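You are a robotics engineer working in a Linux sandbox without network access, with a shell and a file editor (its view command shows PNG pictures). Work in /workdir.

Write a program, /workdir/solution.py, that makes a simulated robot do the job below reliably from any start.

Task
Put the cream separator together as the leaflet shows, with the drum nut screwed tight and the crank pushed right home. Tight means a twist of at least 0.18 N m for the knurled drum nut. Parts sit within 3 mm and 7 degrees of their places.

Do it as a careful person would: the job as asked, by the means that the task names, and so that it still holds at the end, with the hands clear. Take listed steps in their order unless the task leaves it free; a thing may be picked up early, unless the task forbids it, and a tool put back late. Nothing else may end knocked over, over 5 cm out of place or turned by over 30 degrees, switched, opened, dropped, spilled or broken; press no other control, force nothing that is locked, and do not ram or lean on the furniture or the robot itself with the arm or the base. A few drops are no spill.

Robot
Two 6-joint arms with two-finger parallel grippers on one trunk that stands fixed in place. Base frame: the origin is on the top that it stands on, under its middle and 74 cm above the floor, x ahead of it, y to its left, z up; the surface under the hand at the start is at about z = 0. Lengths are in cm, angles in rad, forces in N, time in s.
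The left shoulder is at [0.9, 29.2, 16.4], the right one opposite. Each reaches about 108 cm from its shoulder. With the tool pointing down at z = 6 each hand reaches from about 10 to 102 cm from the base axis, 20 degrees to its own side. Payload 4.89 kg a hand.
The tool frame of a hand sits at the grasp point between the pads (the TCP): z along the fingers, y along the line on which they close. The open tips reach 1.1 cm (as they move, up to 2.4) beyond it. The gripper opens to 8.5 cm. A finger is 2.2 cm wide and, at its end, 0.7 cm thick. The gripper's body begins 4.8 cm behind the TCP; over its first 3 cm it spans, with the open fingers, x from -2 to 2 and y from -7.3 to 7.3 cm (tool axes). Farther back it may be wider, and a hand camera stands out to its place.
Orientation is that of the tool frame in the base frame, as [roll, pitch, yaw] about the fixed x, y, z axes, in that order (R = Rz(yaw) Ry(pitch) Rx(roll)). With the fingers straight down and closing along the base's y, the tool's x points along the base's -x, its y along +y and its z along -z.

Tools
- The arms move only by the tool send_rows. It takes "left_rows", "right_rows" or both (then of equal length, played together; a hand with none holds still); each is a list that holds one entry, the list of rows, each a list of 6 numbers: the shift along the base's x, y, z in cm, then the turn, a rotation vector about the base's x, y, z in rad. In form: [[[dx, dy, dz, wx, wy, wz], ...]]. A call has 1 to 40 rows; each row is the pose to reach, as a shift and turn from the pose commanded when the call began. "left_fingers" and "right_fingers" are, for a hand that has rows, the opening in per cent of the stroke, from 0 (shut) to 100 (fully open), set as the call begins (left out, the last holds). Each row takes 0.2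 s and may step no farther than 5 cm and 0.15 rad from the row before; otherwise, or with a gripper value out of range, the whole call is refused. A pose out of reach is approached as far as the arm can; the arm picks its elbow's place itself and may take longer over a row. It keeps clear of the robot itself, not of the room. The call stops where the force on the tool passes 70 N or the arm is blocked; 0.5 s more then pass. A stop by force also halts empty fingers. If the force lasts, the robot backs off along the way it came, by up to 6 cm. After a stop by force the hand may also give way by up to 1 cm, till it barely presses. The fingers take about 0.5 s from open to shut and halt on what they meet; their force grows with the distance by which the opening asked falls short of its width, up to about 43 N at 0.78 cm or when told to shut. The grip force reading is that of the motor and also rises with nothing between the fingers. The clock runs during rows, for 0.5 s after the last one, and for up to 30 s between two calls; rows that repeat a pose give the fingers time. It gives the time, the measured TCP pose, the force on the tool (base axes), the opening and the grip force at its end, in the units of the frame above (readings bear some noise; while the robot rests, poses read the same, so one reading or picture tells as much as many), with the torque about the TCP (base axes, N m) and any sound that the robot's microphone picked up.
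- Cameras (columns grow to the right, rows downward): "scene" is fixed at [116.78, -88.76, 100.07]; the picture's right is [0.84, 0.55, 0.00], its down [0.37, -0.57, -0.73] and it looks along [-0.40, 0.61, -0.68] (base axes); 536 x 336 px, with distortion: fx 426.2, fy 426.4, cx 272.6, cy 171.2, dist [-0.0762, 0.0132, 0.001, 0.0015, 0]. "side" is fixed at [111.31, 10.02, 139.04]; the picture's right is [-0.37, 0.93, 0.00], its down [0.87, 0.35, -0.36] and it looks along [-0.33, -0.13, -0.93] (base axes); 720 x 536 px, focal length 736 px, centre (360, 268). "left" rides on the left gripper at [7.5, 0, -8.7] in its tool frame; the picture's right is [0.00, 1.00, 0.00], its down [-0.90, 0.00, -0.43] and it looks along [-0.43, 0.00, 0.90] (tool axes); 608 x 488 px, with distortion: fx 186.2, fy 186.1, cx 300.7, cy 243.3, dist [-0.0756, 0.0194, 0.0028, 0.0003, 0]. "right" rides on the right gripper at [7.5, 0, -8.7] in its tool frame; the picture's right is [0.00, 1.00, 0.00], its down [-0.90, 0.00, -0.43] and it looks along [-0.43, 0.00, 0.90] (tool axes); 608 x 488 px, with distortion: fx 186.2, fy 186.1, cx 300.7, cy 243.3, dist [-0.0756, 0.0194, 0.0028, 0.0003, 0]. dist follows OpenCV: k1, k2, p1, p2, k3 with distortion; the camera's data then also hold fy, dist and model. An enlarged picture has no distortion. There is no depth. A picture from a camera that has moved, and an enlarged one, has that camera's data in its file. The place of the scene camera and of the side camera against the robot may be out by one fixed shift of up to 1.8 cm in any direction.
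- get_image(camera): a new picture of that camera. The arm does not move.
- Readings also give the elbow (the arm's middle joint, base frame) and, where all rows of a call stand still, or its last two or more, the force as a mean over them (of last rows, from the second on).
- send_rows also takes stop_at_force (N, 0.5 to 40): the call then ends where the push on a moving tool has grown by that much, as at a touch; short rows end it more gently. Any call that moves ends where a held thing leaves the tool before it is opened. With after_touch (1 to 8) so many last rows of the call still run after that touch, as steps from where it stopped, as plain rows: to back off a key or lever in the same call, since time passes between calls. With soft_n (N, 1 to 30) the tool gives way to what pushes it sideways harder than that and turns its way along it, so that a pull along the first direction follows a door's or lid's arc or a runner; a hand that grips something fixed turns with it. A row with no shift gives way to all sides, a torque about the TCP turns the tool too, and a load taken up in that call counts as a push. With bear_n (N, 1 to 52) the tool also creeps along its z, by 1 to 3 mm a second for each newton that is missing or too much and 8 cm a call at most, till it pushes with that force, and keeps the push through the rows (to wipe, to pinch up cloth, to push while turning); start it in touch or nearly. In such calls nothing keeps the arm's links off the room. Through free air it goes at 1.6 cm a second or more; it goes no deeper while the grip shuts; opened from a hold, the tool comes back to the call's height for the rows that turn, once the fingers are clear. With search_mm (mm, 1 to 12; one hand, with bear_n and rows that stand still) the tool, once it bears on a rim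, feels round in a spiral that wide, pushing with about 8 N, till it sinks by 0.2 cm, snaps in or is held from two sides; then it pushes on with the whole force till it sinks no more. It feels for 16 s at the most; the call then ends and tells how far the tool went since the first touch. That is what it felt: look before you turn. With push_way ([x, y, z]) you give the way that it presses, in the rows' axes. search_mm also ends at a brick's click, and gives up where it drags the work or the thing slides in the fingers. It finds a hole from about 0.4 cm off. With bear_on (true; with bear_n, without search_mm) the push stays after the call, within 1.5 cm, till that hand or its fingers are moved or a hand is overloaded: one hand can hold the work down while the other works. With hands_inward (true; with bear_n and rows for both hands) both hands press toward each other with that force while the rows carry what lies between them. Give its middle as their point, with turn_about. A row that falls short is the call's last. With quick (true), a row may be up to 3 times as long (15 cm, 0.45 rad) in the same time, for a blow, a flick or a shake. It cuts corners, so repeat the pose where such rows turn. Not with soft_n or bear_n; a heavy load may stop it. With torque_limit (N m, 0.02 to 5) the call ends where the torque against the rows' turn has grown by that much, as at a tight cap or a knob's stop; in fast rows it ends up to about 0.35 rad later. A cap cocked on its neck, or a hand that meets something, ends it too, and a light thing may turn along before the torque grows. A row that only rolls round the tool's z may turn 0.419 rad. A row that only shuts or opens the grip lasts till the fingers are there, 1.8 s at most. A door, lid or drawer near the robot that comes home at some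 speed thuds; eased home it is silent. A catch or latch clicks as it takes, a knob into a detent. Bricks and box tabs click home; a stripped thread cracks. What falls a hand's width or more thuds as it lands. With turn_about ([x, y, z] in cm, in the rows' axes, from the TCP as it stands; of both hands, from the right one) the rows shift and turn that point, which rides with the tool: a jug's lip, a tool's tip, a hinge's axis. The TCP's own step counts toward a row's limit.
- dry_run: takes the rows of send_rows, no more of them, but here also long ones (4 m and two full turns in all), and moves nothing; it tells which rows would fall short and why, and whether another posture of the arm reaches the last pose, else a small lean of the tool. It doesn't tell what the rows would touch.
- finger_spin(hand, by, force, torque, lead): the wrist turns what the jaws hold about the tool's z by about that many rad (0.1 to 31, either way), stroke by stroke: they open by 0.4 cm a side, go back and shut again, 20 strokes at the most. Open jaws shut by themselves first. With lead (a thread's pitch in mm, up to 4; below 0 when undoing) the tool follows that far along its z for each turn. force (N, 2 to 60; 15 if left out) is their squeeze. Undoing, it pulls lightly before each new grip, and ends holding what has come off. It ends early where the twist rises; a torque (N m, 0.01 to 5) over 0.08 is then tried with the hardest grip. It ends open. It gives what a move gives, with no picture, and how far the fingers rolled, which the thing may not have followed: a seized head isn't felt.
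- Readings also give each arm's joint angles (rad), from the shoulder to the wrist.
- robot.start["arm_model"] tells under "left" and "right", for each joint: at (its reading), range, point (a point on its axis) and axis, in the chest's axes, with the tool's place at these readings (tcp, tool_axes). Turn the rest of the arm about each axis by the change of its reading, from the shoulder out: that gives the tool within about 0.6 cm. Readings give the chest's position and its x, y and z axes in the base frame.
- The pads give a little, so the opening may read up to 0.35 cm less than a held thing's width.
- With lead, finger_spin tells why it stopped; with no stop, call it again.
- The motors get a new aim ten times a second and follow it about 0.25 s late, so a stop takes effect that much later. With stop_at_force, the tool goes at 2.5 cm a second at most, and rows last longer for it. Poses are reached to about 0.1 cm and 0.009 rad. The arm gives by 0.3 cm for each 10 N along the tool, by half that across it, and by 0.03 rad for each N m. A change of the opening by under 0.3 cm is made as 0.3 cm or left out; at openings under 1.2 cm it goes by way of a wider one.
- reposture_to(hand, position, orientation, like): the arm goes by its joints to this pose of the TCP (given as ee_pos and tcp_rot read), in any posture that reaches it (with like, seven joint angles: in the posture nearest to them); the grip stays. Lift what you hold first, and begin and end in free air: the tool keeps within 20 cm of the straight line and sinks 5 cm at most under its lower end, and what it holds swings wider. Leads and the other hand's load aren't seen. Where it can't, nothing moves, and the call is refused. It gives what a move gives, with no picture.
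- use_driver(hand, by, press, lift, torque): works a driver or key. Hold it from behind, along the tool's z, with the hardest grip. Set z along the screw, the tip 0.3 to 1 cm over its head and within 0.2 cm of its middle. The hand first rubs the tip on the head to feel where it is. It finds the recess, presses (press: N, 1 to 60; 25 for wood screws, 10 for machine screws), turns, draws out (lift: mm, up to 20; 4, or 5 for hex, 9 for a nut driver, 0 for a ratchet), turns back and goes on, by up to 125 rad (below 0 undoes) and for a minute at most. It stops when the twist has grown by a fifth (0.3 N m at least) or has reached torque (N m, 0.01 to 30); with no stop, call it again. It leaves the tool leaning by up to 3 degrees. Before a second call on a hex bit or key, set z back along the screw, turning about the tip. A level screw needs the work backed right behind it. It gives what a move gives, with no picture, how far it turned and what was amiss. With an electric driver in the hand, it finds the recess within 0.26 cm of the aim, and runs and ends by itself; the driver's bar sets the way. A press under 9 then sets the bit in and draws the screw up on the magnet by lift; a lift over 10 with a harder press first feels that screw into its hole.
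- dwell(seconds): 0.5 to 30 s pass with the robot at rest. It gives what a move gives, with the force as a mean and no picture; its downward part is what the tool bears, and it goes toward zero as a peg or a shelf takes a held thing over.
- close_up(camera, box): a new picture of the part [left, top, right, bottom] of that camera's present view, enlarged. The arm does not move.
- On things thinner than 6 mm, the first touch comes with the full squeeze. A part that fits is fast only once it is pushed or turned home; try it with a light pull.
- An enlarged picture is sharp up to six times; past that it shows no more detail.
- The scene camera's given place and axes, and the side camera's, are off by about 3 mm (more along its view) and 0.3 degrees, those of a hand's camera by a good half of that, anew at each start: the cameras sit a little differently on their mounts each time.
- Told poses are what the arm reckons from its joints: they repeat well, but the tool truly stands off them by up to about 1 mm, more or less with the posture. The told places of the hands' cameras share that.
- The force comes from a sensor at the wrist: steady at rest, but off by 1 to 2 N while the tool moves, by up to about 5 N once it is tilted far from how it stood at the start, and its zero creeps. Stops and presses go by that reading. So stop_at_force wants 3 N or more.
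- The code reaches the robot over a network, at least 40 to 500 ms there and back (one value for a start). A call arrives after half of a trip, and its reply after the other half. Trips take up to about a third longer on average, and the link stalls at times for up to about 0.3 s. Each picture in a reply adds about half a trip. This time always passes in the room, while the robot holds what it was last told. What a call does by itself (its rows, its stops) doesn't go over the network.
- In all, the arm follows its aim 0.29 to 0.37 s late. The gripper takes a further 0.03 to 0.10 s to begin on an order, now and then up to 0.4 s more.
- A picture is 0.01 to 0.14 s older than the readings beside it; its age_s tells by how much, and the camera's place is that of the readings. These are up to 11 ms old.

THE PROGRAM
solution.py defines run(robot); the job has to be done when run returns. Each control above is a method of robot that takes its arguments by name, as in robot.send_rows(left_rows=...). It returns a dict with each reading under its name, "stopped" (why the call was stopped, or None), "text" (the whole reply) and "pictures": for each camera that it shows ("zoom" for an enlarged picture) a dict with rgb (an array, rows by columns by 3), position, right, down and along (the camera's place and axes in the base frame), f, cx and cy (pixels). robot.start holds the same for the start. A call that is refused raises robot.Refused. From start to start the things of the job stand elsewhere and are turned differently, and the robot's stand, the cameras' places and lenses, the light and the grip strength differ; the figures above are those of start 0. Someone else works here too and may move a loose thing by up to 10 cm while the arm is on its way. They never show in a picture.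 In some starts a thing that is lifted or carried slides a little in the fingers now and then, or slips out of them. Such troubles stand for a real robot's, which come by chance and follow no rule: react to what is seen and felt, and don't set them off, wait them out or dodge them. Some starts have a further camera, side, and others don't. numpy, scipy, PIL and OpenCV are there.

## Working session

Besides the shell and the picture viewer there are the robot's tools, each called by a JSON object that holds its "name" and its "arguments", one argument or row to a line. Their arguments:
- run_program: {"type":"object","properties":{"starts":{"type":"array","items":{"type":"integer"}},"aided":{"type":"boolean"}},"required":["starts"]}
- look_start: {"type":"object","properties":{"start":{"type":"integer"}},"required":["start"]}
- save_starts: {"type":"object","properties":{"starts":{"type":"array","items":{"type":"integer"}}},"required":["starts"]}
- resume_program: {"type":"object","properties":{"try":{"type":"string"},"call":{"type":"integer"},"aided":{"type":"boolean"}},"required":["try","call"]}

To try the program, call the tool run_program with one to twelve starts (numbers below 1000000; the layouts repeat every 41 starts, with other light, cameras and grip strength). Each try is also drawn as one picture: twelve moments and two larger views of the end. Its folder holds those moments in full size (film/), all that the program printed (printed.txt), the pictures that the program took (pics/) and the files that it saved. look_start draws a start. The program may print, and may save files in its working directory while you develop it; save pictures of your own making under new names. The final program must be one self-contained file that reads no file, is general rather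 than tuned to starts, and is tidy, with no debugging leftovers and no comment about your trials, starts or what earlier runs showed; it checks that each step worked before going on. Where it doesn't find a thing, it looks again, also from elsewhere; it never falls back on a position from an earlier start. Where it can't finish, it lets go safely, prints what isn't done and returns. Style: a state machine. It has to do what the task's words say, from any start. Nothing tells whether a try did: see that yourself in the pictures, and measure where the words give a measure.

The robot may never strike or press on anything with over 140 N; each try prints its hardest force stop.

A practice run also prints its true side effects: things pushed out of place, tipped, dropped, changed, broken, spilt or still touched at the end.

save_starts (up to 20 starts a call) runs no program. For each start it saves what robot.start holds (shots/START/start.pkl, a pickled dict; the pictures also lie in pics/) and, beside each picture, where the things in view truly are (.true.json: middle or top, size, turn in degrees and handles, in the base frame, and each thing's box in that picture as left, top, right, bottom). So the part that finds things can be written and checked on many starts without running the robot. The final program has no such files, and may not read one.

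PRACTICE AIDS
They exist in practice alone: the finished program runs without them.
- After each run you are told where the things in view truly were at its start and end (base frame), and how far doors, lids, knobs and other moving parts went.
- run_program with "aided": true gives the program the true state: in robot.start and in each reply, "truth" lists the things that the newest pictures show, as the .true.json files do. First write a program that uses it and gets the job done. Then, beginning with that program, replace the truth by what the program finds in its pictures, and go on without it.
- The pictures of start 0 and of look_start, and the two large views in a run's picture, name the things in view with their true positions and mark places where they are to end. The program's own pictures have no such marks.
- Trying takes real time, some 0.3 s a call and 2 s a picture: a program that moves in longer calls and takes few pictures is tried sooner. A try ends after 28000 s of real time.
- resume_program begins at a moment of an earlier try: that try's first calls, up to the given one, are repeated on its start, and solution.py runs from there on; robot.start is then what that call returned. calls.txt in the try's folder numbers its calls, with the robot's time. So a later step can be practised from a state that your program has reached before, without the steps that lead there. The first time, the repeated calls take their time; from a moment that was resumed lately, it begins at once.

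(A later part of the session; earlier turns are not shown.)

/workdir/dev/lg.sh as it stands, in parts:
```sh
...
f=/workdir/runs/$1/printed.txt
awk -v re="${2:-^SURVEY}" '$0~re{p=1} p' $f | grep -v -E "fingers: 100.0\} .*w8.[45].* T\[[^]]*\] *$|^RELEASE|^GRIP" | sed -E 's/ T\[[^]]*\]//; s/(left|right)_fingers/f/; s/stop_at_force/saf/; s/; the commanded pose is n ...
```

{"name": "run_program", "arguments": {
  "starts": [0,3,28,34],
  "aided": true
}}

```text
start 0: the program ran to its end; ended at 969 s after 392 calls; force stops 1, the hardest at 70 N; side effects: none; picture: runs/030_start0/film.png
truly, at the start (base frame, cm): separator stand middle [50.5, 7.9, 5.2], turned -86.0 degrees; drum bottom middle [29.4, -34.7, 4.9], turned 5.0 degrees; drum seal middle [39.4, -30.2, 1.9], turned 90.0 degrees; milk distributor middle [39.4, -21.8, 3.1], turned 90.0 degrees; cone disc middle [69.4, -41.7, 1.3], turned -25.0 degrees; cone disc middle [64.6, -30.2, 2.5], turned 90.0 degrees; cone disc middle [64.6, -21.8, 2.5], turned 90.0 degrees; cone disc middle [63.3, -3.6, 0.8], turned 178.0 degrees; cone disc middle [60.8, -42.4, 1.6], turned 70.0 degrees; cone disc middle [56.2, -30.2, 2.5], turned 90.0 degrees; cone disc middle [56.2, -21.8, 2.5], turned 90.0 degrees; brass cone middle [66.8, 5.6, 1.1], turned 143.0 degrees; drum hood middle [39.4, -13.4, 4.0], turned 90.0 degrees; milk float middle [47.5, -27.5, 1.8], turned -82.0 degrees; milk stopper middle [47.8, -21.8, 4.6], turned 90.0 degrees; separator crank middle [47.9, -13.5, 1.8], turned 90.0 degrees
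truly, at the end (base frame, cm): separator stand middle [50.5, 7.9, 5.2], turned -86.0 degrees; drum bottom middle [50.4, 10.2, 10.7], turned 5.0 degrees; drum seal middle [50.4, 10.2, 7.8], turned 106.0 degrees; milk distributor middle [50.4, 10.3, 10.3], turned 116.0 degrees; cone disc middle [50.4, 10.3, 10.4], turned 23.0 degrees; cone disc middle [50.5, 10.3, 10.9], turned 136.0 degrees; cone disc middle [50.5, 10.2, 8.9], turned 115.0 degrees; cone disc middle [66.1, 14.4, 1.3], turned 158.0 degrees; cone disc middle [50.5, 10.3, 9.9], turned 119.0 degrees; cone disc middle [50.5, 10.3, 9.4], turned 137.0 degrees; cone disc middle [65.9, 14.6, 0.8], turned -163.0 degrees; brass cone middle [66.8, 5.6, 1.1], turned 143.0 degrees; drum hood middle [39.4, -13.4, 4.0], turned 90.0 degrees; milk float middle [47.5, -27.5, 1.8], turned -82.0 degrees; milk stopper middle [47.8, -21.8, 4.6], turned 90.0 degrees; separator crank middle [47.9, -13.5, 1.8], turned 90.0 degrees
1  {stop_at_force: 4.0} -> [61.41, 3.4, 3.27] w6.23 F[-2.2, 0.9, -0.7] T[-0.08, -0.12, 0.06]  hardest press of base, trunk or arm so far: 33 N
    c382  {right_fingers: 56.47} -> [61.42, 3.39, 3.28] w5.14 F[-2.0, 0.8, -0.9] T[-0.03, -0.05, 0.06]  hardest press of base, trunk or arm so far: 33 N
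    c383  {} -> [61.44, 3.4, 5.75] w5.14 F[-2.1, 1.0, -1.5] T[-0.03, -0.05, 0.06] load [60.56, 3.97, 4.1] y-0 t179.5 hardest press of base, trunk or arm so far: 33 N
CARRY cone disc right t=937 c383
      plan right cost 15.69 lean 55 [61.37, 3.44, 3.29] j [0.3, 1.0, 1.0, 1.2, 0.9, -2.6] cpu 0.0
SET_DOWN cone disc right t=937 c383
    c384  {} -> [66.91, 12.81, 9.76] w5.14 F[-1.9, 0.8, -0.6] T[-0.1, -0.17, -0.09] load [66.02, 14.38, 9.03] y-130 t85.1 hardest press of base, trunk or arm so far: 33 N
    c385  {} -> [65.17, 14.53, 4.85] w5.14 F[-1.5, 1.0, 0.3] T[-0.21, -0.14, -0.08] load [65.04, 16.45, 4.53] y-146 t66.9 hardest press of base, trunk or arm so far: 33 N
      fit cone disc s0.61 n265 d[-0.02, 0.02, -0.09] -> [65.02, 16.47, 4.44] y-146 t66.9 err [-0.03, 0.01, -0.04] t67 #153
    c387  {stop_at_force: 3.0} -> [65.35, 14.48, 2.73] w5.14 F[-1.9, 0.9, 1.4] T[-0.16, -0.16, -0.14] load [65.22, 16.42, 2.3] y-147 t67.4 hardest press of base, trunk or arm so far: 33 N
    c388  {right_fingers: 72.94} -> [65.35, 14.48, 2.73] w6.23 F[-1.9, 0.9, 0.6] T[-0.22, -0.15, -0.12] load [65.22, 16.42, 2.3] y-147 t67.4 hardest press of base, trunk or arm so far: 33 N
    c389  {} -> [65.59, 10.24, 5.42] w6.23 F[-1.9, 1.3, 0.3] T[-0.22, -0.16, -0.14]  hardest press of base, trunk or arm so far: 33 N
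cone disc: put down to be taken anew
CHOOSE cone disc right t=955 c389
      plan right cost 3.80 lean 2 [65.21, 16.47, 3.56] j [0.6, 1.0, 0.9, 1.9, 1.6, 2.1] cpu 4.4
APPROACH cone disc right t=955 c389
    c390  {right_fingers: 72.94} -> [65.11, 16.77, 9.99] w6.23 F[0.6, 0.0, 0.1] T[0.0, 0.11, 0.02]  hardest press of base, trunk or arm so far: 33 N
      fit cone disc s0.13 n310 d[0.2, -0.14, 0.3] -> [65.41, 16.28, 2.61] y-146 t63.2 err [-0.65, 2.6, 1.67] t9 #154
cone disc: it isn't where it was
      plan right cost 3.80 lean 2 [65.21, 16.47, 3.56] j [0.6, 1.0, 0.9, 1.9, 1.6, 2.1] cpu 0.2
FINISH cone disc right t=964 c391
    c392  {} -> [30.04, -29.05, 51.97] w6.23 F[0.5, 0.0, 0.3] T[0.0, 0.09, 0.02]  hardest press of base, trunk or arm so far: 33 N
Not put on: cone disc, cone disc, brass cone, hood, drum nut, steel spout, cream spout, float chamber, float, tank, stopper, crank

start 3: the program ran to its end; ended at 1237 s after 475 calls; force stops 0; side effects: none; picture: runs/030_start3/film.png
truly, at the start (base frame, cm): separator stand middle [52.4, 9.5, 5.2], turned 25.0 degrees; drum bottom middle [36.1, -38.6, 5.7], turned 91.0 degrees; drum seal middle [35.9, -30.3, 1.9], turned 91.0 degrees; milk distributor middle [27.0, -32.8, 2.3], turned 176.0 degrees; cone disc middle [63.0, -42.2, 1.6], turned -164.0 degrees; cone disc middle [61.1, -29.6, 2.5], turned 91.0 degrees; cone disc middle [60.9, -21.2, 2.5], turned 91.0 degrees; cone disc middle [60.7, -12.8, 2.5], turned 91.0 degrees; cone disc middle [52.9, -43.8, 1.3], turned 42.0 degrees; cone disc middle [52.7, -29.8, 2.5], turned 91.0 degrees; cone disc middle [52.5, -21.4, 2.5], turned 91.0 degrees; brass cone middle [52.3, -9.3, 1.9], turned 86.0 degrees; drum hood middle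 [35.4, 4.0, 3.2], turned -95.0 degrees; milk float middle [43.6, -32.1, 1.8], turned 179.0 degrees; milk stopper middle [44.1, -21.6, 4.6], turned 91.0 degrees; separator crank middle [44.0, -13.3, 1.8], turned 91.0 degrees
truly, at the end (base frame, cm): separator stand middle [52.4, 9.5, 5.2], turned 25.0 degrees; drum bottom middle [50.3, 8.6, 10.7], turned 111.0 degrees; drum seal middle [50.4, 8.5, 7.8], turned 56.0 degrees; milk distributor middle [50.3, 8.5, 10.3], turned -141.0 degrees; cone disc middle [50.3, 8.6, 11.3], turned -122.0 degrees; cone disc middle [50.3, 8.5, 10.9], turned 135.0 degrees; cone disc middle [50.3, 8.5, 9.9], turned 113.0 degrees; cone disc middle [50.3, 8.5, 8.9], turned 114.0 degrees; cone disc middle [50.4, 8.6, 11.8], turned 109.0 degrees; cone disc middle [50.3, 8.6, 10.4], turned 134.0 degrees; cone disc middle [50.3, 8.5, 9.4], turned 112.0 degrees; brass cone middle [50.3, 8.6, 12.6], turned 108.0 degrees; drum hood middle [50.4, 8.5, 11.1], turned -100.0 degrees; milk float middle [50.1, 8.6, 18.1], turned -137.0 degrees; milk stopper middle [50.0, 8.7, 23.5], turned -158.0 degrees; separator crank middle [43.9, -13.3, 1.8], turned 92.0 degrees
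   c457  {} -> [46.41, -14.78, 6.35] w1.57 F[-0.1, -0.9, -0.9] T[0.11, 0.06, -0.05]  the left forearm leant on something, up to 17 N
crank: the fingers missed it
CHOOSE crank left t=1181 c457
      plan left cost 13.09 lean 35 [44.7, -14.79, 3.83] j [0.6, 0.8, 1.2, 1.5, 1.2, 0.6] cpu 2.8
APPROACH crank left t=1181 c457
    c458  {left_fingers: 18.82} -> [48.24, -14.73, 9.19] w1.57 F[-0.1, -1.0, -0.7] T[0.11, 0.07, -0.06]  
    c459  {left_fingers: 18.82} -> [48.51, -14.74, 9.23] w1.57 F[-0.4, -0.6, -0.7] T[0.07, 0.03, -0.03]  
      fit crank s0.69 n222 d[0.01, 0.04, -0.04] -> [46.5, -16.64, 1.73] y92 t89.6 err [0.01, -0.11, -0.03] t90 #183
      fit crank s0.70 n515 d[0.0, -0.03, 0.06] -> [46.5, -16.67, 1.79] y91 t90.1 err [0.02, -0.13, 0.01] t90 #184
      plan left cost 12.96 lean 35 [44.74, -14.77, 3.85] j [0.6, 0.8, 1.2, 1.5, 1.2, 0.6] cpu 3.0
GRIP crank left t=1194 c462
    c463  {left_fingers: 18.82} -> [47.12, -14.72, 7.23] w1.57 F[-0.1, -0.6, -0.8] T[0.08, 0.07, -0.01]  
    c464  {stop_at_force: 4.0} -> [44.87, -14.85, 4.11] w1.57 F[0.0, -0.6, -0.4] T[0.09, 0.03, -0.02]  the left forearm leant on something, up to 21 N
    c465  {} -> [46.47, -14.76, 6.28] w1.57 F[0.0, -0.6, -0.9] T[0.09, 0.09, -0.02]  the left forearm leant on something, up to 21 N
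crank: the fingers missed it
CHOOSE crank left t=1205 c465
      plan left cost 13.14 lean 35 [44.74, -14.77, 3.85] j [0.6, 0.8, 1.2, 1.5, 1.2, -2.6] cpu 2.7
APPROACH crank left t=1205 c465
    c466  {left_fingers: 18.82} -> [48.38, -14.78, 9.18] w1.57 F[0.2, -0.4, -1.0] T[0.07, 0.12, -0.02]  
    c467  {left_fingers: 18.82} -> [48.52, -14.76, 9.27] w1.57 F[0.2, -0.7, -1.1] T[0.08, 0.13, -0.04]  
      fit crank s0.75 n223 d[-0.02, 0.01, -0.03] -> [46.48, -16.66, 1.76] y91 t89.5 err [0.0, -0.12, -0.04] t90 #185
      fit crank s0.64 n550 d[0.09, 0.0, 0.06] -> [46.57, -16.65, 1.82] y92 t89.5 err [0.08, -0.12, 0.02] t90 #186
      plan left cost 13.02 lean 34 [44.78, -14.76, 3.87] j [0.6, 0.8, 1.2, 1.5, 1.2, -2.6] cpu 2.6
GRIP crank left t=1218 c470
    c471  {left_fingers: 18.82} -> [47.1, -14.74, 7.23] w1.57 F[-0.2, -0.4, -0.3] T[0.05, 0.02, -0.02]  
    c472  {stop_at_force: 4.0} -> [44.88, -14.79, 4.14] w1.57 F[0.4, -0.4, -0.5] T[0.07, 0.09, 0.0]  the left forearm leant on something, up to 20 N
    c473  {} -> [46.48, -14.76, 6.33] w1.57 F[-0.4, -0.3, -1.0] T[0.03, 0.03, 0.0]  the left forearm leant on something, up to 20 N
crank: the fingers missed it
FINISH crank left t=1228 c473
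Not put on: crank

start 28: the program ran to its end; ended at 1181 s after 480 calls; force stops 0; side effects: none; picture: runs/030_start28/film.png
truly, at the start (base frame, cm): separator stand middle [44.7, 5.9, 5.2], turned -25.0 degrees; drum bottom middle [25.9, -42.3, 4.6], turned 20.0 degrees; drum seal middle [34.4, -30.2, 1.9], turned 90.0 degrees; milk distributor middle [36.7, -21.3, 3.1], turned -110.0 degrees; cone disc middle [59.6, -38.6, 2.5], turned 90.0 degrees; cone disc middle [59.6, -30.2, 2.5], turned 90.0 degrees; cone disc middle [59.6, -21.8, 2.5], turned 90.0 degrees; cone disc middle [55.1, -14.1, 1.6], turned 143.0 degrees; cone disc middle [50.2, -42.1, 1.6], turned 90.0 degrees; cone disc middle [51.2, -30.2, 2.5], turned 90.0 degrees; cone disc middle [51.2, -21.8, 2.5], turned 90.0 degrees; brass cone middle [60.7, -0.2, 1.1], turned 7.0 degrees; drum hood middle [33.3, -7.5, 3.7], turned -87.0 degrees; milk float middle [43.5, -34.6, 1.8], turned -8.0 degrees; milk stopper middle [44.3, -24.0, 1.4], turned -36.0 degrees; separator crank middle [42.9, -13.5, 1.8], turned 90.0 degrees
truly, at the end (base frame, cm): separator stand middle [44.7, 5.9, 5.2], turned -25.0 degrees; drum bottom middle [42.6, 6.9, 10.7], turned -27.0 degrees; drum seal middle [42.7, 6.9, 7.8], turned 42.0 degrees; milk distributor middle [42.6, 6.9, 10.3], turned -89.0 degrees; cone disc middle [42.6, 6.8, 11.3], turned 129.0 degrees; cone disc middle [42.6, 6.9, 10.9], turned 129.0 degrees; cone disc middle [42.6, 6.9, 9.9], turned 129.0 degrees; cone disc middle [42.7, 6.9, 8.9], turned 161.0 degrees; cone disc middle [42.6, 6.9, 11.8], turned 152.0 degrees; cone disc middle [42.6, 6.9, 10.4], turned 129.0 degrees; cone disc middle [42.7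, 6.9, 9.4], turned 146.0 degrees; brass cone middle [42.7, 6.9, 12.6], turned 23.0 degrees; drum hood middle [42.7, 6.9, 11.1], turned -90.0 degrees; milk float middle [43.5, -34.6, 1.8], turned -8.0 degrees; milk stopper middle [44.3, -24.0, 1.4], turned -36.0 degrees; separator crank middle [42.9, -13.5, 1.8], turned 90.0 degrees
, 6.89, 12.38] j [0.5, 0.2, 2.0, 2.2, 1.6, 1.6] cpu 0.0
SEARCH steel spout right t=1042 c428
    c429  {right_fingers: 100.0} -> [63.99, -25.05, 41.96] w8.48 F[-0.3, 0.4, 0.4] T[-0.09, -0.01, -0.01]  
    c434  {right_fingers: 100.0} -> [59.98, -1.99, 41.99] w8.48 F[-0.6, -0.6, 0.1] T[0.05, -0.09, -0.02]  
   steel spout [32.3, 2.78, 5.68] y-24 t66.9 0.42 missing []
CHOOSE steel spout right t=1063 c438
steel spout: no way to take it
      plan right cost 0.15 lean 0 [42.58, 6.89, 12.38] j [0.5, 0.2, 2.0, 2.2, 1.6, 1.6] cpu 0.0
CHOOSE steel spout right t=1063 c438
      plan right cost 0.15 lean 0 [42.58, 6.89, 12.38] j [0.5, 0.2, 2.0, 2.2, 1.6, 1.6] cpu 0.0
SEARCH steel spout right t=1063 c438
    c439  {right_fingers: 100.0} -> [50.99, -38.0, 41.98] w8.48 F[0.2, 0.4, 0.4] T[-0.09, 0.05, 0.0]  
    c444  {right_fingers: 100.0} -> [46.99, -15.0, 42.02] w8.48 F[-0.3, -0.1, 0.0] T[-0.02, -0.01, 0.0]  
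   steel spout [29.36, -15.61, 4.34] y-101 t69.1 0.42 missing []
CHOOSE steel spout right t=1085 c448
steel spout: no way to take it
      plan right cost 0.15 lean 0 [42.58, 6.89, 12.38] j [0.5, 0.2, 2.0, 2.2, 1.6, 1.6] cpu 0.0
CHOOSE steel spout right t=1085 c448
      plan right cost 0.15 lean 0 [42.58, 6.89, 12.38] j [0.5, 0.2, 2.0, 2.2, 1.6, 1.6] cpu 0.0
SEARCH steel spout right t=1085 c448
    c449  {right_fingers: 100.0} -> [57.0, -32.04, 42.06] w8.48 F[-0.6, 0.2, 0.7] T[-0.06, -0.04, 0.0]  
    c454  {right_fingers: 100.0} -> [53.05, -8.96, 41.91] w8.48 F[-0.2, -0.3, 0.5] T[0.04, 0.0, -0.01]  
   steel spout [31.11, 1.17, 3.86] y-90 t68.8 0.61 missing []
CHOOSE steel spout right t=1108 c458
steel spout: no way to take it
      plan right cost 0.15 lean 0 [42.58, 6.89, 12.38] j [0.5, 0.2, 2.0, 2.2, 1.6, 1.6] cpu 0.0
CHOOSE steel spout right t=1108 c458
      plan right cost 0.15 lean 0 [42.58, 6.89, 12.38] j [0.5, 0.2, 2.0, 2.2, 1.6, 1.6] cpu 0.0
SEARCH steel spout right t=1108 c458
    c459  {right_fingers: 100.0} -> [50.0, -26.02, 42.03] w8.48 F[-0.5, 0.4, 0.2] T[-0.11, -0.05, 0.0]  
    c464  {right_fingers: 100.0} -> [45.93, -2.94, 42.0] w8.48 F[0.1, -0.4, 0.6] T[0.02, 0.03, 0.01]  
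    c470  {left_fingers: 100.0} -> [50.06, 26.01, 41.98] w8.53 F[0.6, -0.4, -0.5] T[0.02, 0.08, -0.02]  
    c475  {left_fingers: 100.0} -> [45.99, 2.99, 42.03] w8.53 F[1.1, 0.5, -0.1] T[-0.09, 0.16, 0.0]  
steel spout: not found
    missing ['steel spout']
FINISH steel spout left t=1159 c479
Not put on: steel spout, cream spout, float chamber, float, tank, stopper, crank

start 34: the program ran to its end; ended at 1352 s after 512 calls; force stops 0; side effects: none; picture: runs/030_start34/film.png
truly, at the start (base frame, cm): separator stand middle [55.7, 9.4, 5.2], turned -112.0 degrees; drum bottom middle [40.8, -36.5, 5.7], turned 15.0 degrees; drum seal middle [44.4, -25.2, 1.9], turned 90.0 degrees; milk distributor middle [44.4, -16.8, 3.1], turned 90.0 degrees; cone disc middle [74.3, -32.6, 1.5], turned -15.0 degrees; cone disc middle [69.6, -25.2, 2.5], turned 90.0 degrees; cone disc middle [69.6, -16.8, 2.5], turned 90.0 degrees; cone disc middle [70.9, 0.3, 0.8], turned -49.0 degrees; cone disc middle [65.4, -31.9, 1.6], turned 88.0 degrees; cone disc middle [61.2, -25.2, 2.5], turned 90.0 degrees; cone disc middle [61.2, -16.8, 2.5], turned 90.0 degrees; brass cone middle [70.5, 14.9, 1.1], turned 66.0 degrees; drum hood middle [44.4, -8.4, 4.0], turned 90.0 degrees; milk float middle [52.8, -25.2, 1.8], turned 90.0 degrees; milk stopper middle [53.4, -19.5, 1.4], turned 126.0 degrees; separator crank middle [52.9, -8.5, 1.8], turned 90.0 degrees
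truly, at the end (base frame, cm): separator stand middle [55.7, 9.4, 5.2], turned -112.0 degrees; drum bottom middle [56.6, 11.5, 10.7], turned -27.0 degrees; drum seal middle [56.5, 11.5, 7.8], turned 110.0 degrees; milk distributor middle [56.6, 11.4, 10.3], turned 110.0 degrees; cone disc middle [56.5, 11.4, 11.8], turned 30.0 degrees; cone disc middle [56.5, 11.4, 10.9], turned 109.0 degrees; cone disc middle [56.5, 11.4, 9.9], turned 111.0 degrees; cone disc middle [56.5, 11.5, 8.9], turned -31.0 degrees; cone disc middle [56.6, 11.4, 11.3], turned 131.0 degrees; cone disc middle [56.5, 11.4, 10.4], turned 109.0 degrees; cone disc middle [56.5, 11.4, 9.4], turned 111.0 degrees; brass cone middle [56.5, 11.4, 12.6], turned 62.0 degrees; drum hood middle [56.6, 11.5, 11.1], turned 89.0 degrees; milk float middle [56.5, 11.5, 18.1], turned 113.0 degrees; milk stopper middle [56.5, 11.6, 23.5], turned 64.0 degrees; separator crank middle [51.6, -0.4, 4.8], turned -114.0 degrees
c492
      onlook 1 [-0.05, 1.77, -0.05] s0.26 n416 cpu0.3
      fit stopper s0.46 n216 d[-0.05, 0.0, 0.01] -> [56.38, 11.61, 19.62] y-116 t0.4 err [-0.1, -0.01, -0.13] t0 #197
      fit machine s0.41 n649 d[0.0, 0.0, 0.0] -> [56.44, 11.61, 0.01] y-112 t0.0  #198
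      fit machine s0.44 n607 d[0.0, 0.0, 0.0] -> [56.44, 11.61, 0.01] y-112 t0.0  #199
CHOOSE crank right t=1303 c494
      plan right cost 3.95 lean 35 [53.43, -9.7, 3.89] j [0.3, 0.7, 1.5, 1.5, 1.4, 0.2] cpu 1.0
APPROACH crank right t=1303 c494
    c495  {right_fingers: 18.82} -> [57.11, -9.65, 9.36] w1.60 F[-1.1, -0.6, 2.0] T[0.03, -0.28, -0.05]  
      fit crank s0.68 n267 d[-0.2, -0.18, 0.01] -> [54.96, -11.84, 1.87] y90 t89.0 err [-0.15, 0.04, 0.02] t90 #200
      fit crank s0.59 n498 d[-0.0, -0.0, 0.02] -> [54.96, -11.85, 1.9] y90 t88.9 err [-0.14, 0.05, 0.05] t90 #201
      plan right cost 3.91 lean 34 [53.21, -9.9, 3.92] j [0.3, 0.6, 1.5, 1.6, 1.4, 0.2] cpu 1.4
GRIP crank right t=1315 c498
    c499  {right_fingers: 18.82} -> [55.41, -9.85, 7.32] w1.60 F[-0.8, -1.5, 1.3] T[0.16, -0.18, -0.11]  
    c500  {stop_at_force: 4.0} -> [53.27, -9.92, 3.9] w1.60 F[-0.6, -0.8, 1.9] T[0.08, -0.21, -0.05]  
    c501  {right_fingers: 0.0} -> [53.28, -9.91, 3.9] w0.88 F[-0.6, -0.8, 2.0] T[0.08, -0.24, -0.06]  
CARRY crank right t=1327 c502
      plan right cost 1.10 lean 55 [53.79, -0.21, 5.87] j [0.3, 0.8, 1.2, 1.2, 1.0, -2.7] cpu 0.2
AIM crank right t=1334 c503
      fit machine s0.32 n284 d[-0.27, 0.14, 0.04] -> [56.17, 11.75, 0.05] y-112 t0.0  #202
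      onlook 1 [0.34, 1.81, 0.02] s0.30 n487 cpu0.4
      fit crank s0.64 n188 d[-0.45, 0.19, 0.15] -> [51.36, 0.38, 7.68] y-112 t2.7 err [-0.34, 0.16, -0.01] t1 #203
INSERT crank right t=1334 c506
    c507  {stop_at_force: 4.0} -> [53.98, 0.02, 5.65] w0.88 F[-2.7, -1.4, 2.5] T[-0.07, -0.35, -0.16] load [52.48, 2.74, 7.56] y-112 t0.2 
RELEASE crank right t=1341 c507
    c508  {right_fingers: 18.82} -> [53.98, 0.02, 5.65] w1.60 F[-1.8, -1.2, 2.2] T[-0.09, -0.32, -0.19] load [52.48, 2.74, 7.56] y-112 t0.2 
PUSH_HOME crank right t=1344 c509
CHECK crank right t=1344 c509
      onlook 1 [0.41, 1.89, 0.1] s0.32 n491 cpu0.3
      fit crank s0.32 n290 d[-0.0, -0.13, 0.03] -> [52.86, 3.46, 7.58] y-110 t2.5 err [0.23, 0.84, 0.15] t4 #204
      fit machine s0.35 n701 d[0.0, 0.0, 0.0] -> [56.17, 11.75, 0.05] y-112 t0.0  #205
      fit machine s0.37 n661 d[0.0, 0.0, 0.0] -> [56.17, 11.75, 0.05] y-112 t0.0  #206
FINISH  right t=1344 c511
The separator is put together.
```

```bash
cd /workdir/dev
grep -n -E "^[a-z].*:|hardest|leant" ../runs/030_start0/printed.txt | grep -v "so far: 33 N" | cut -c1-220 | head -40
```

```text
73:seal: it isn't where it was
161:cone disc: it has left the fingers
186:cone disc: it doesn't sit in its place
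209:cone disc: it has left the fingers
233:cone disc: it doesn't sit in its place
298:cone disc: it has left the fingers
320:cone disc: it doesn't sit in its place
359:cone disc: the fingers missed it
423:cone disc: it isn't where it was
436:cone disc: it isn't where it was
443:cone disc: it isn't where it was
456:cone disc: it isn't where it was
465:cone disc: it isn't where it was
478:cone disc: it isn't where it was
491:cone disc: it isn't where it was
499:cone disc: it isn't where it was
527:cone disc: put down to be taken anew
531:    c373  {right_fingers: 72.94} -> [64.82, 17.95, 9.95] w6.23 F[1.3, -0.2, -0.3] T[0.04, 0.2, -0.03]  the right upper arm leant on something, up to 23 N
533:cone disc: it isn't where it was
558:cone disc: put down to be taken anew
564:cone disc: it isn't where it was
```

View /workdir/runs/030_start0/film.png

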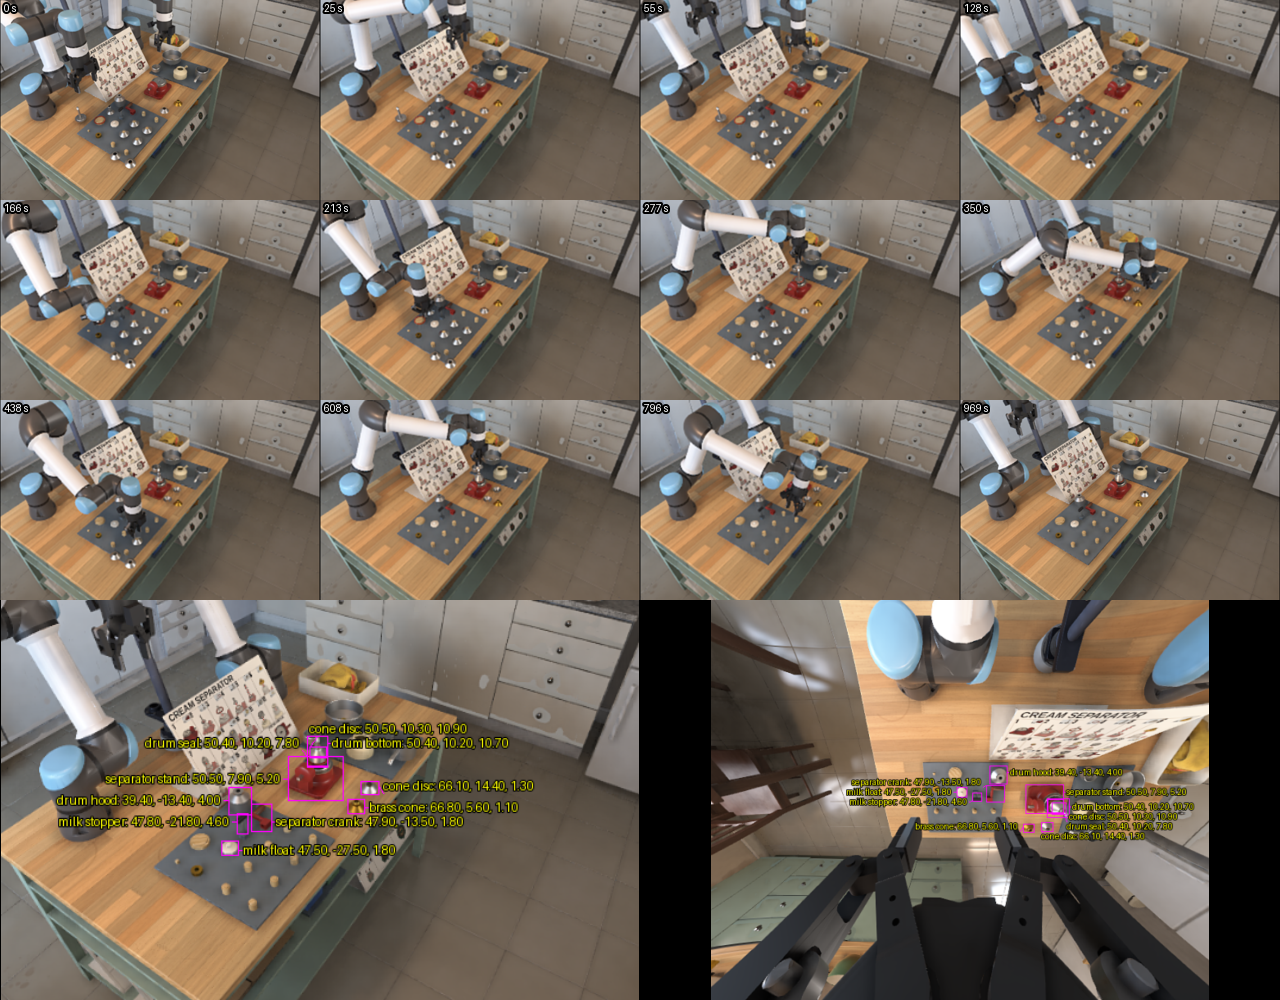

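```bash
cd /workdir/dev; sed -n '60,235p' ../runs/030_start0/printed.txt | grep -v -E "fit machine|^RELEASE|onlook|plan " | sed -E 's/ T\[[^]]*\]//; s/(left|right)_fingers/f/; s/stop_at_force/saf/; s/; the commanded pose is now.*//; s/, /,/g; s/^ +/ /' | cut -c1-200
```

```text
APPROACH seal right t=157 c70
 c71  {f: 15.29} -> [38.8,-33.1,8.25] w1.29 F[-2.0,0.7,-0.6]  
 fit seal s0.73 n112 d[-0.03,-0.01,-0.11] -> [39.36,-30.22,1.69] y0 t0.6 err [-0.04,-0.02,-0.01] t0 #13
 fit seal s0.73 n106 d[0.0,0.0,-0.01] -> [39.36,-30.22,1.69] y0 t0.0 err [-0.04,-0.02,-0.01] t0 #14
TIP seal right t=166 c72
 c73  {f: 0.0} -> [37.64,-27.28,5.43] w0.00 F[0.1,0.0,0.0]  
 c74  {saf: 4.0} -> [37.66,-27.31,4.6] w0.00 F[0.1,-0.2,0.5]  
 c75  {saf: 4.0} -> [37.47,-26.86,3.84] w0.00 F[0.1,-0.5,0.6]  
APPROACH seal right t=181 c76
 c77  {f: 15.29} -> [41.61,-32.27,8.88] w1.29 F[-0.4,0.4,-1.5]  
 fit seal s0.28 n62 d[0.45,0.31,-0.0] -> [39.71,-29.74,1.7] y120 t19.6 err [0.16,0.5,-0.01] t0 #15
 fit seal s0.29 n117 d[-0.13,-0.05,-0.12] -> [39.58,-29.79,1.58] y120 t20.1 err [0.03,0.45,-0.13] t0 #16
seal: it isn't where it was
CHOOSE seal right t=188 c80
SEARCH seal right t=188 c80
 c81  {f: 100.0} -> [56.94,-32.04,42.02] w8.50 F[0.1,-0.4,0.1]  
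 c86  {f: 100.0} -> [53.07,-8.99,41.95] w8.50 F[0.5,-0.2,-0.2]  
 seal [39.47,-30.26,1.69] y-0 t1.8 0.72 missing []
CHOOSE seal right t=197 c90
APPROACH seal right t=197 c90
 c91  {f: 15.29} -> [38.81,-33.15,8.19] w1.33 F[-2.1,0.8,-0.7]  
 fit seal s0.77 n104 d[-0.0,0.04,-0.04] -> [39.47,-30.22,1.66] y-0 t0.5 err [-0.03,-0.02,-0.04] t0 #17
 fit seal s0.75 n104 d[0.0,0.0,-0.01] -> [39.47,-30.22,1.69] y-0 t0.0 err [-0.03,-0.02,-0.01] t0 #18
TIP seal right t=206 c92
 c93  {f: 0.0} -> [41.18,-27.26,5.53] w0.00 F[-0.2,-0.2,0.2]  
 c94  {saf: 4.0} -> [41.19,-27.25,4.62] w0.00 F[0.1,-0.1,0.2]  
 c95  {saf: 4.0} -> [41.45,-26.92,3.68] w0.00 F[0.0,0.0,0.4]  
APPROACH seal right t=220 c96
 c97  {f: 15.29} -> [38.84,-33.1,8.91] w1.29 F[-2.1,0.4,-0.6]  
 fit seal s0.42 n49 d[0.21,-0.14,-0.0] -> [39.79,-30.19,1.7] y59 t24.1 err [0.09,-0.31,0.08] t16 #19
 fit seal s0.60 n211 d[-0.14,0.27,0.03] -> [39.64,-29.92,1.73] y58 t16.5 err [-0.02,-0.07,0.12] t16 #20
GRIP seal right t=228 c100
 c101  {f: 15.29} -> [38.73,-32.67,6.46] w1.29 F[-2.2,0.7,-0.5]  
 c102  {saf: 4.0} -> [38.81,-32.64,5.05] w1.29 F[-2.3,0.7,-0.7]  
 c103  {f: 0.0} -> [38.81,-32.64,5.05] w0.45 F[-2.3,0.7,-0.6]  
CARRY seal right t=239 c104
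AIM seal right t=245 c105
 fit seal s0.29 n159 d[0.11,-0.1,0.09] -> [50.46,10.13,16.91] y-108 t3.8 err [0.06,0.02,0.71] t12 #22
 fit seal s0.26 n154 d[0.03,-0.04,0.38] -> [50.37,10.19,16.6] y-109 t1.9 err [-0.03,0.1,0.4] t12 #23
 fit seal s0.30 n168 d[0.28,-0.13,0.08] -> [50.39,10.17,16.85] y-109 t11.8 err [0.03,0.07,0.65] t12 #24
 fit seal s0.27 n162 d[-0.11,-0.05,-0.03] -> [50.45,10.11,16.88] y-108 t4.2 err [0.04,0.01,0.68] t12 #25
 fit seal s0.43 n173 d[-0.12,-0.12,0.32] -> [50.22,10.11,15.94] y-112 t8.1 err [-0.18,0.04,-0.26] t12 #26
 fit seal s0.22 n183 d[0.32,-0.2,0.18] -> [49.98,10.27,16.39] y-109 t13.8 err [-0.37,0.16,0.19] t12 #27
 fit seal s0.17 n155 d[-0.25,-0.01,0.02] -> [50.71,10.0,16.52] y-108 t17.4 err [0.25,-0.09,0.31] t12 #28
INSERT seal right t=245 c108
 c109  {saf: 4.0} -> [50.4,6.88,10.78] w0.49 F[-2.2,0.5,-0.8] load [50.32,10.15,7.79] y-111 t0.2 
 c110  {f: 15.29} -> [50.4,6.87,10.77] w1.29 F[-2.1,0.6,-0.8] load [50.31,10.17,7.81] y-111 t0.4 
CHECK seal right t=258 c111
 fit seal s0.67 n185 d[0.1,-0.08,-0.01] -> [50.42,10.15,7.62] y-86 t0.3 err [0.02,-0.05,0.02] t0 #29
CHOOSE distributor right t=258 c113
APPROACH distributor right t=258 c113
 c114  {f: 31.76} -> [39.35,-21.81,11.26] w2.69 F[0.1,0.1,0.3]  
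 fit distributor s0.62 n228 d[0.03,0.01,-0.0] -> [39.39,-21.82,0.8] y0 t0.2 err [-0.01,-0.02,-0.0] t0 #32
 fit distributor s0.64 n280 d[-0.0,-0.01,-0.0] -> [39.39,-21.83,0.8] y0 t0.0 err [-0.0,-0.03,-0.0] t0 #33
GRIP distributor right t=263 c115
 c116  {f: 31.76} -> [39.4,-21.86,8.73] w2.69 F[0.1,-0.5,0.5]  
 c117  {saf: 4.0} -> [39.42,-21.84,6.23] w2.69 F[0.2,-0.1,0.6]  
 c118  {f: 0.0} -> [39.42,-21.84,6.24] w1.71 F[-0.0,-0.1,0.5]  
CARRY distributor right t=272 c119
AIM distributor right t=277 c120
 fit distributor s0.56 n371 d[-0.03,-0.07,-0.01] -> [50.25,10.18,16.84] y26 t0.2 err [-0.05,-0.02,-0.06] t0 #35
INSERT distributor right t=277 c123
 c124  {saf: 4.0} -> [50.45,10.22,13.45] w1.71 F[0.3,-0.1,0.5] load [50.38,10.14,8.0] y26 t0.2 
 c125  {f: 31.76} -> [50.45,10.22,13.45] w2.69 F[0.3,0.0,0.3] load [50.38,10.14,8.0] y26 t0.2 
CHECK distributor right t=289 c126
 fit distributor s0.54 n338 d[0.0,0.07,-0.0] -> [50.4,10.22,7.96] y-86 t0.1 err [-0.01,0.01,-0.04] t0 #36
CHOOSE cone disc right t=289 c128
APPROACH cone disc right t=289 c128
 c129  {f: 42.35} -> [63.45,-3.53,7.21] w3.60 F[0.0,-0.3,0.2]  
 fit cone disc s0.63 n306 d[-0.21,-0.16,0.12] -> [63.28,-3.61,-0.05] y0 t0.3 err [-0.02,-0.02,-0.04] t0 #39
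 fit cone disc s0.62 n307 d[-0.0,0.0,-0.0] -> [63.26,-3.63,-0.0] y0 t0.0 err [-0.04,-0.03,0.0] t0 #40
GRIP cone disc right t=294 c130
 c131  {f: 42.35} -> [63.28,-3.65,4.86] w3.60 F[0.1,-0.5,0.6]  
 c132  {saf: 4.0} -> [63.24,-3.58,3.39] w3.60 F[0.0,-0.3,0.5]  
 c133  {f: 25.88} -> [63.26,-3.56,3.53] w2.55 F[0.7,0.2,3.3]  
CARRY cone disc right t=305 c134
 c135  {} -> [54.41,7.48,20.06] w2.27 F[0.1,-0.2,-0.1] load [54.44,7.4,16.53] y20 t0.2 stopped in row 8 (right hand): the held thing left the tool
cone disc: it has left the fingers
INSPECT cone disc right t=310 c136
 c137  {f: 100.0} -> [50.38,10.12,21.85] w8.47 F[0.2,-0.3,0.5]  
 c139  {f: 100.0} -> [50.37,10.12,21.89] w8.47 F[0.1,-0.6,-0.1]  
 c141  {f: 100.0} -> [50.4,10.21,21.86] w8.47 F[-0.1,-0.2,-0.3]  
 c142  {f: 100.0} -> [50.4,10.21,21.85] w8.47 F[0.1,-0.4,0.1]  
 fit cone disc s0.23 n501 d[0.15,-0.02,-0.11] -> [50.54,10.14,7.95] y-86 t2.7 err [-10.03,6.16,7.96] t180 #41
 fit cone disc s0.24 n495 d[0.13,-0.01,-0.48] -> [50.52,10.14,7.89] y-86 t4.4 err [-10.03,6.17,7.89] t180 #44
 fit cone disc s0.20 n630 d[0.29,-0.05,-0.5] -> [50.68,10.1,8.47] y-87 t7.4 err [-10.02,6.14,8.47] t180 #45
 fit cone disc s0.13 n677 d[-0.01,-0.02,-0.2] -> [50.38,10.14,9.36] y-86 t1.3 err [-10.2,6.15,9.37] t180 #46
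 fit cone disc s0.12 n662 d[-0.1,-0.12,-0.22] -> [50.29,10.03,9.95] y-86 t11.8 err [-10.41,5.91,9.94] t180 #47
 fit cone disc s0.10 n671 d[-0.16,-0.27,-0.12] -> [50.23,9.88,10.64] y-87 t12.2 err [-10.34,5.72,10.63] t180 #48
 fit cone disc s0.08 n809 d[-0.51,-0.06,0.64] -> [49.88,10.09,12.01] y-87 t17.4 err [-10.48,6.07,11.98] t180 #49
 fit cone disc s0.08 n749 d[0.27,0.45,-0.6] -> [50.66,10.6,11.37] y-87 t9.0 err [-9.84,6.52,11.37] t180 #50
 fit cone disc s0.05 n841 d[0.15,-0.14,-0.23] -> [50.54,10.01,12.33] y-86 t8.2 err [-10.01,6.11,12.33] t180 #51
 fit cone disc s0.06 n854 d[0.25,0.18,-0.25] -> [50.64,10.33,12.92] y-88 t18.8 err [-9.82,6.11,12.88] t180 #52
 fit cone disc s0.04 n883 d[0.24,0.19,-0.67] -> [50.63,10.34,13.1] y-87 t14.6 err [-9.79,6.24,13.08] t180 #53
 fit cone disc s0.06 n1033 d[-0.5,0.16,0.0] -> [49.89,10.32,14.37] y-85 t15.0 err [-10.57,6.47,14.35] t180 #54
 fit cone disc s0.06 n1036 d[-0.19,-0.07,-0.1] -> [50.2,10.08,14.87] y-86 t5.6 err [-10.38,6.16,14.87] t180 #55
 fit cone disc s0.06 n1040 d[-0.23,-0.34,-0.17] -> [50.16,9.82,15.39] y-86 t2.1 err [-10.45,5.84,15.4] t180 #56
 fit cone disc s0.05 n1018 d[0.1,-0.09,-0.31] -> [50.49,10.07,15.86] y-86 t15.3 err [-10.17,5.86,15.84] t180 #57
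cone disc: it doesn't sit in its place
CHOOSE cone disc right t=324 c144
APPROACH cone disc right t=324 c144
 c145  {f: 42.35} -> [56.14,-21.77,9.11] w3.57 F[-0.1,0.0,0.1]  
 fit cone disc s0.72 n285 d[-0.0,-0.03,0.01] -> [56.18,-21.84,1.67] y0 t0.1 err [-0.02,-0.04,-0.02] t0 #58
 fit cone disc s0.72 n286 d[0.0,-0.0,-0.01] -> [56.17,-21.84,1.69] y0 t0.0 err [-0.03,-0.04,-0.0] t0 #59
GRIP cone disc right t=332 c146
 c147  {f: 42.35} -> [56.2,-21.83,6.56] w3.57 F[0.0,-0.2,0.2]  
 c148  {saf: 4.0} -> [56.13,-21.87,5.09] w3.57 F[-0.2,-0.2,0.6]  
 c149  {f: 25.88} -> [56.15,-21.84,5.21] w2.55 F[-0.7,-0.3,4.2]  
CARRY cone disc right t=342 c150
 c151  {} -> [51.56,8.24,21.34] w2.31 F[0.1,-0.5,0.1] load [51.59,8.26,17.82] y25 t0.3 stopped in row 14 (right hand): the held thing left the tool
SET_DOWN cone disc right t=346 c151
 fit cone disc s0.05 n245 d[-0.06,0.03,0.11] -> [65.05,17.15,2.23] y-0 t10.1 err [4.19,2.62,2.23] t180 #60
 fit cone disc s0.04 n257 d[-0.04,-0.08,-0.11] -> [65.07,17.03,1.41] y0 t1.6 err [4.29,2.64,1.42] t180 #61
 fit cone disc s0.04 n232 d[-0.17,-0.2,-0.02] -> [64.77,16.63,2.13] y-0 t10.7 err [4.05,2.36,2.12] t180 #62
 fit cone disc s0.05 n245 d[-0.06,0.0,0.07] -> [65.21,17.4,2.23] y-1 t19.6 err [4.28,2.76,2.19] t180 #63
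 fit cone disc s0.05 n274 d[-0.07,-0.12,0.18] -> [65.03,16.99,1.1] y-0 t4.4 err [4.29,2.63,1.11] t180 #64
 fit cone disc s0.04 n234 d[0.05,0.08,0.01] -> [64.72,16.44,1.71] y-2 t23.4 err [4.08,2.32,1.65] t180 #65
 fit cone disc s0.05 n262 d[-0.15,-0.22,0.12] -> [65.39,17.65,1.83] y-3 t25.6 err [4.42,2.94,1.75] t180 #66
cone disc: it has left the fingers
INSPECT cone disc right t=353 c154
 c155  {f: 100.0} -> [50.36,10.17,21.92] w8.47 F[0.1,0.1,0.0]  
 c157  {f: 100.0} -> [50.42,10.15,21.89] w8.47 F[0.1,-0.2,0.3]  
 c159  {f: 100.0} -> [50.4,10.17,21.85] w8.47 F[0.1,-0.3,-0.2]  
 c160  {f: 100.0} -> [50.4,10.17,21.84] w8.47 F[0.2,-0.1,0.2]  
 fit cone disc s0.23 n503 d[0.13,-0.0,-0.16] -> [50.52,10.15,7.9] y-86 t3.1 err [-10.24,-4.23,7.91] t180 #67
 fit cone disc s0.19 n602 d[0.12,-0.25,-0.0] -> [50.51,9.9,8.36] y-86 t10.8 err [-10.23,-4.36,8.35] t180 #70
 fit cone disc s0.19 n625 d[0.3,-0.03,-0.51] -> [50.7,10.12,8.46] y-87 t6.3 err [-10.19,-4.25,8.46] t180 #71
 fit cone disc s0.13 n673 d[0.01,-0.0,-0.19] -> [50.4,10.15,9.38] y-86 t1.6 err [-10.42,-4.24,9.39] t180 #72
 fit cone disc s0.15 n647 d[-0.16,-0.16,-0.08] -> [50.24,10.0,10.09] y-85 t16.5 err [-10.74,-4.55,10.06] t180 #73
 fit cone disc s0.11 n670 d[-0.2,-0.28,-0.1] -> [50.19,9.87,10.67] y-87 t11.6 err [-10.56,-4.69,10.66] t180 #74
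 fit cone disc s0.07 n803 d[-0.37,-0.18,0.6] -> [50.02,9.97,11.97] y-86 t15.8 err [-10.56,-4.4,11.94] t180 #75
 fit cone disc s0.07 n768 d[0.49,0.02,-0.55] -> [50.88,10.17,11.42] y-86 t5.3 err [-9.91,-4.15,11.42] t180 #76
 fit cone disc s0.05 n841 d[0.23,-0.17,-0.35] -> [50.62,9.98,12.22] y-86 t6.7 err [-10.18,-4.33,12.22] t180 #77
 fit cone disc s0.06 n886 d[0.21,0.21,-0.19] -> [50.6,10.36,12.97] y-87 t15.4 err [-10.05,-4.19,12.95] t180 #78
 fit cone disc s0.06 n868 d[0.26,0.4,-0.73] -> [50.65,10.55,13.03] y-86 t12.9 err [-9.97,-3.85,13.02] t180 #79
 fit cone disc s0.05 n1015 d[-0.41,0.17,-0.18] -> [49.98,10.32,14.19] y-86 t14.8 err [-10.63,-4.0,14.17] t180 #80
 fit cone disc s0.06 n1039 d[-0.18,-0.04,-0.13] -> [50.21,10.11,14.84] y-86 t5.1 err [-10.57,-4.22,14.84] t180 #81
 fit cone disc s0.07 n1035 d[-0.07,-0.13,0.02] -> [50.32,10.02,15.59] y-86 t11.2 err [-10.54,-4.52,15.58] t180 #82
 fit cone disc s0.06 n1020 d[0.05,-0.08,-0.31] -> [50.44,10.07,15.85] y-86 t15.5 err [-10.42,-4.54,15.83] t180 #83
cone disc: it doesn't sit in its place
CHOOSE cone disc right t=368 c162
```

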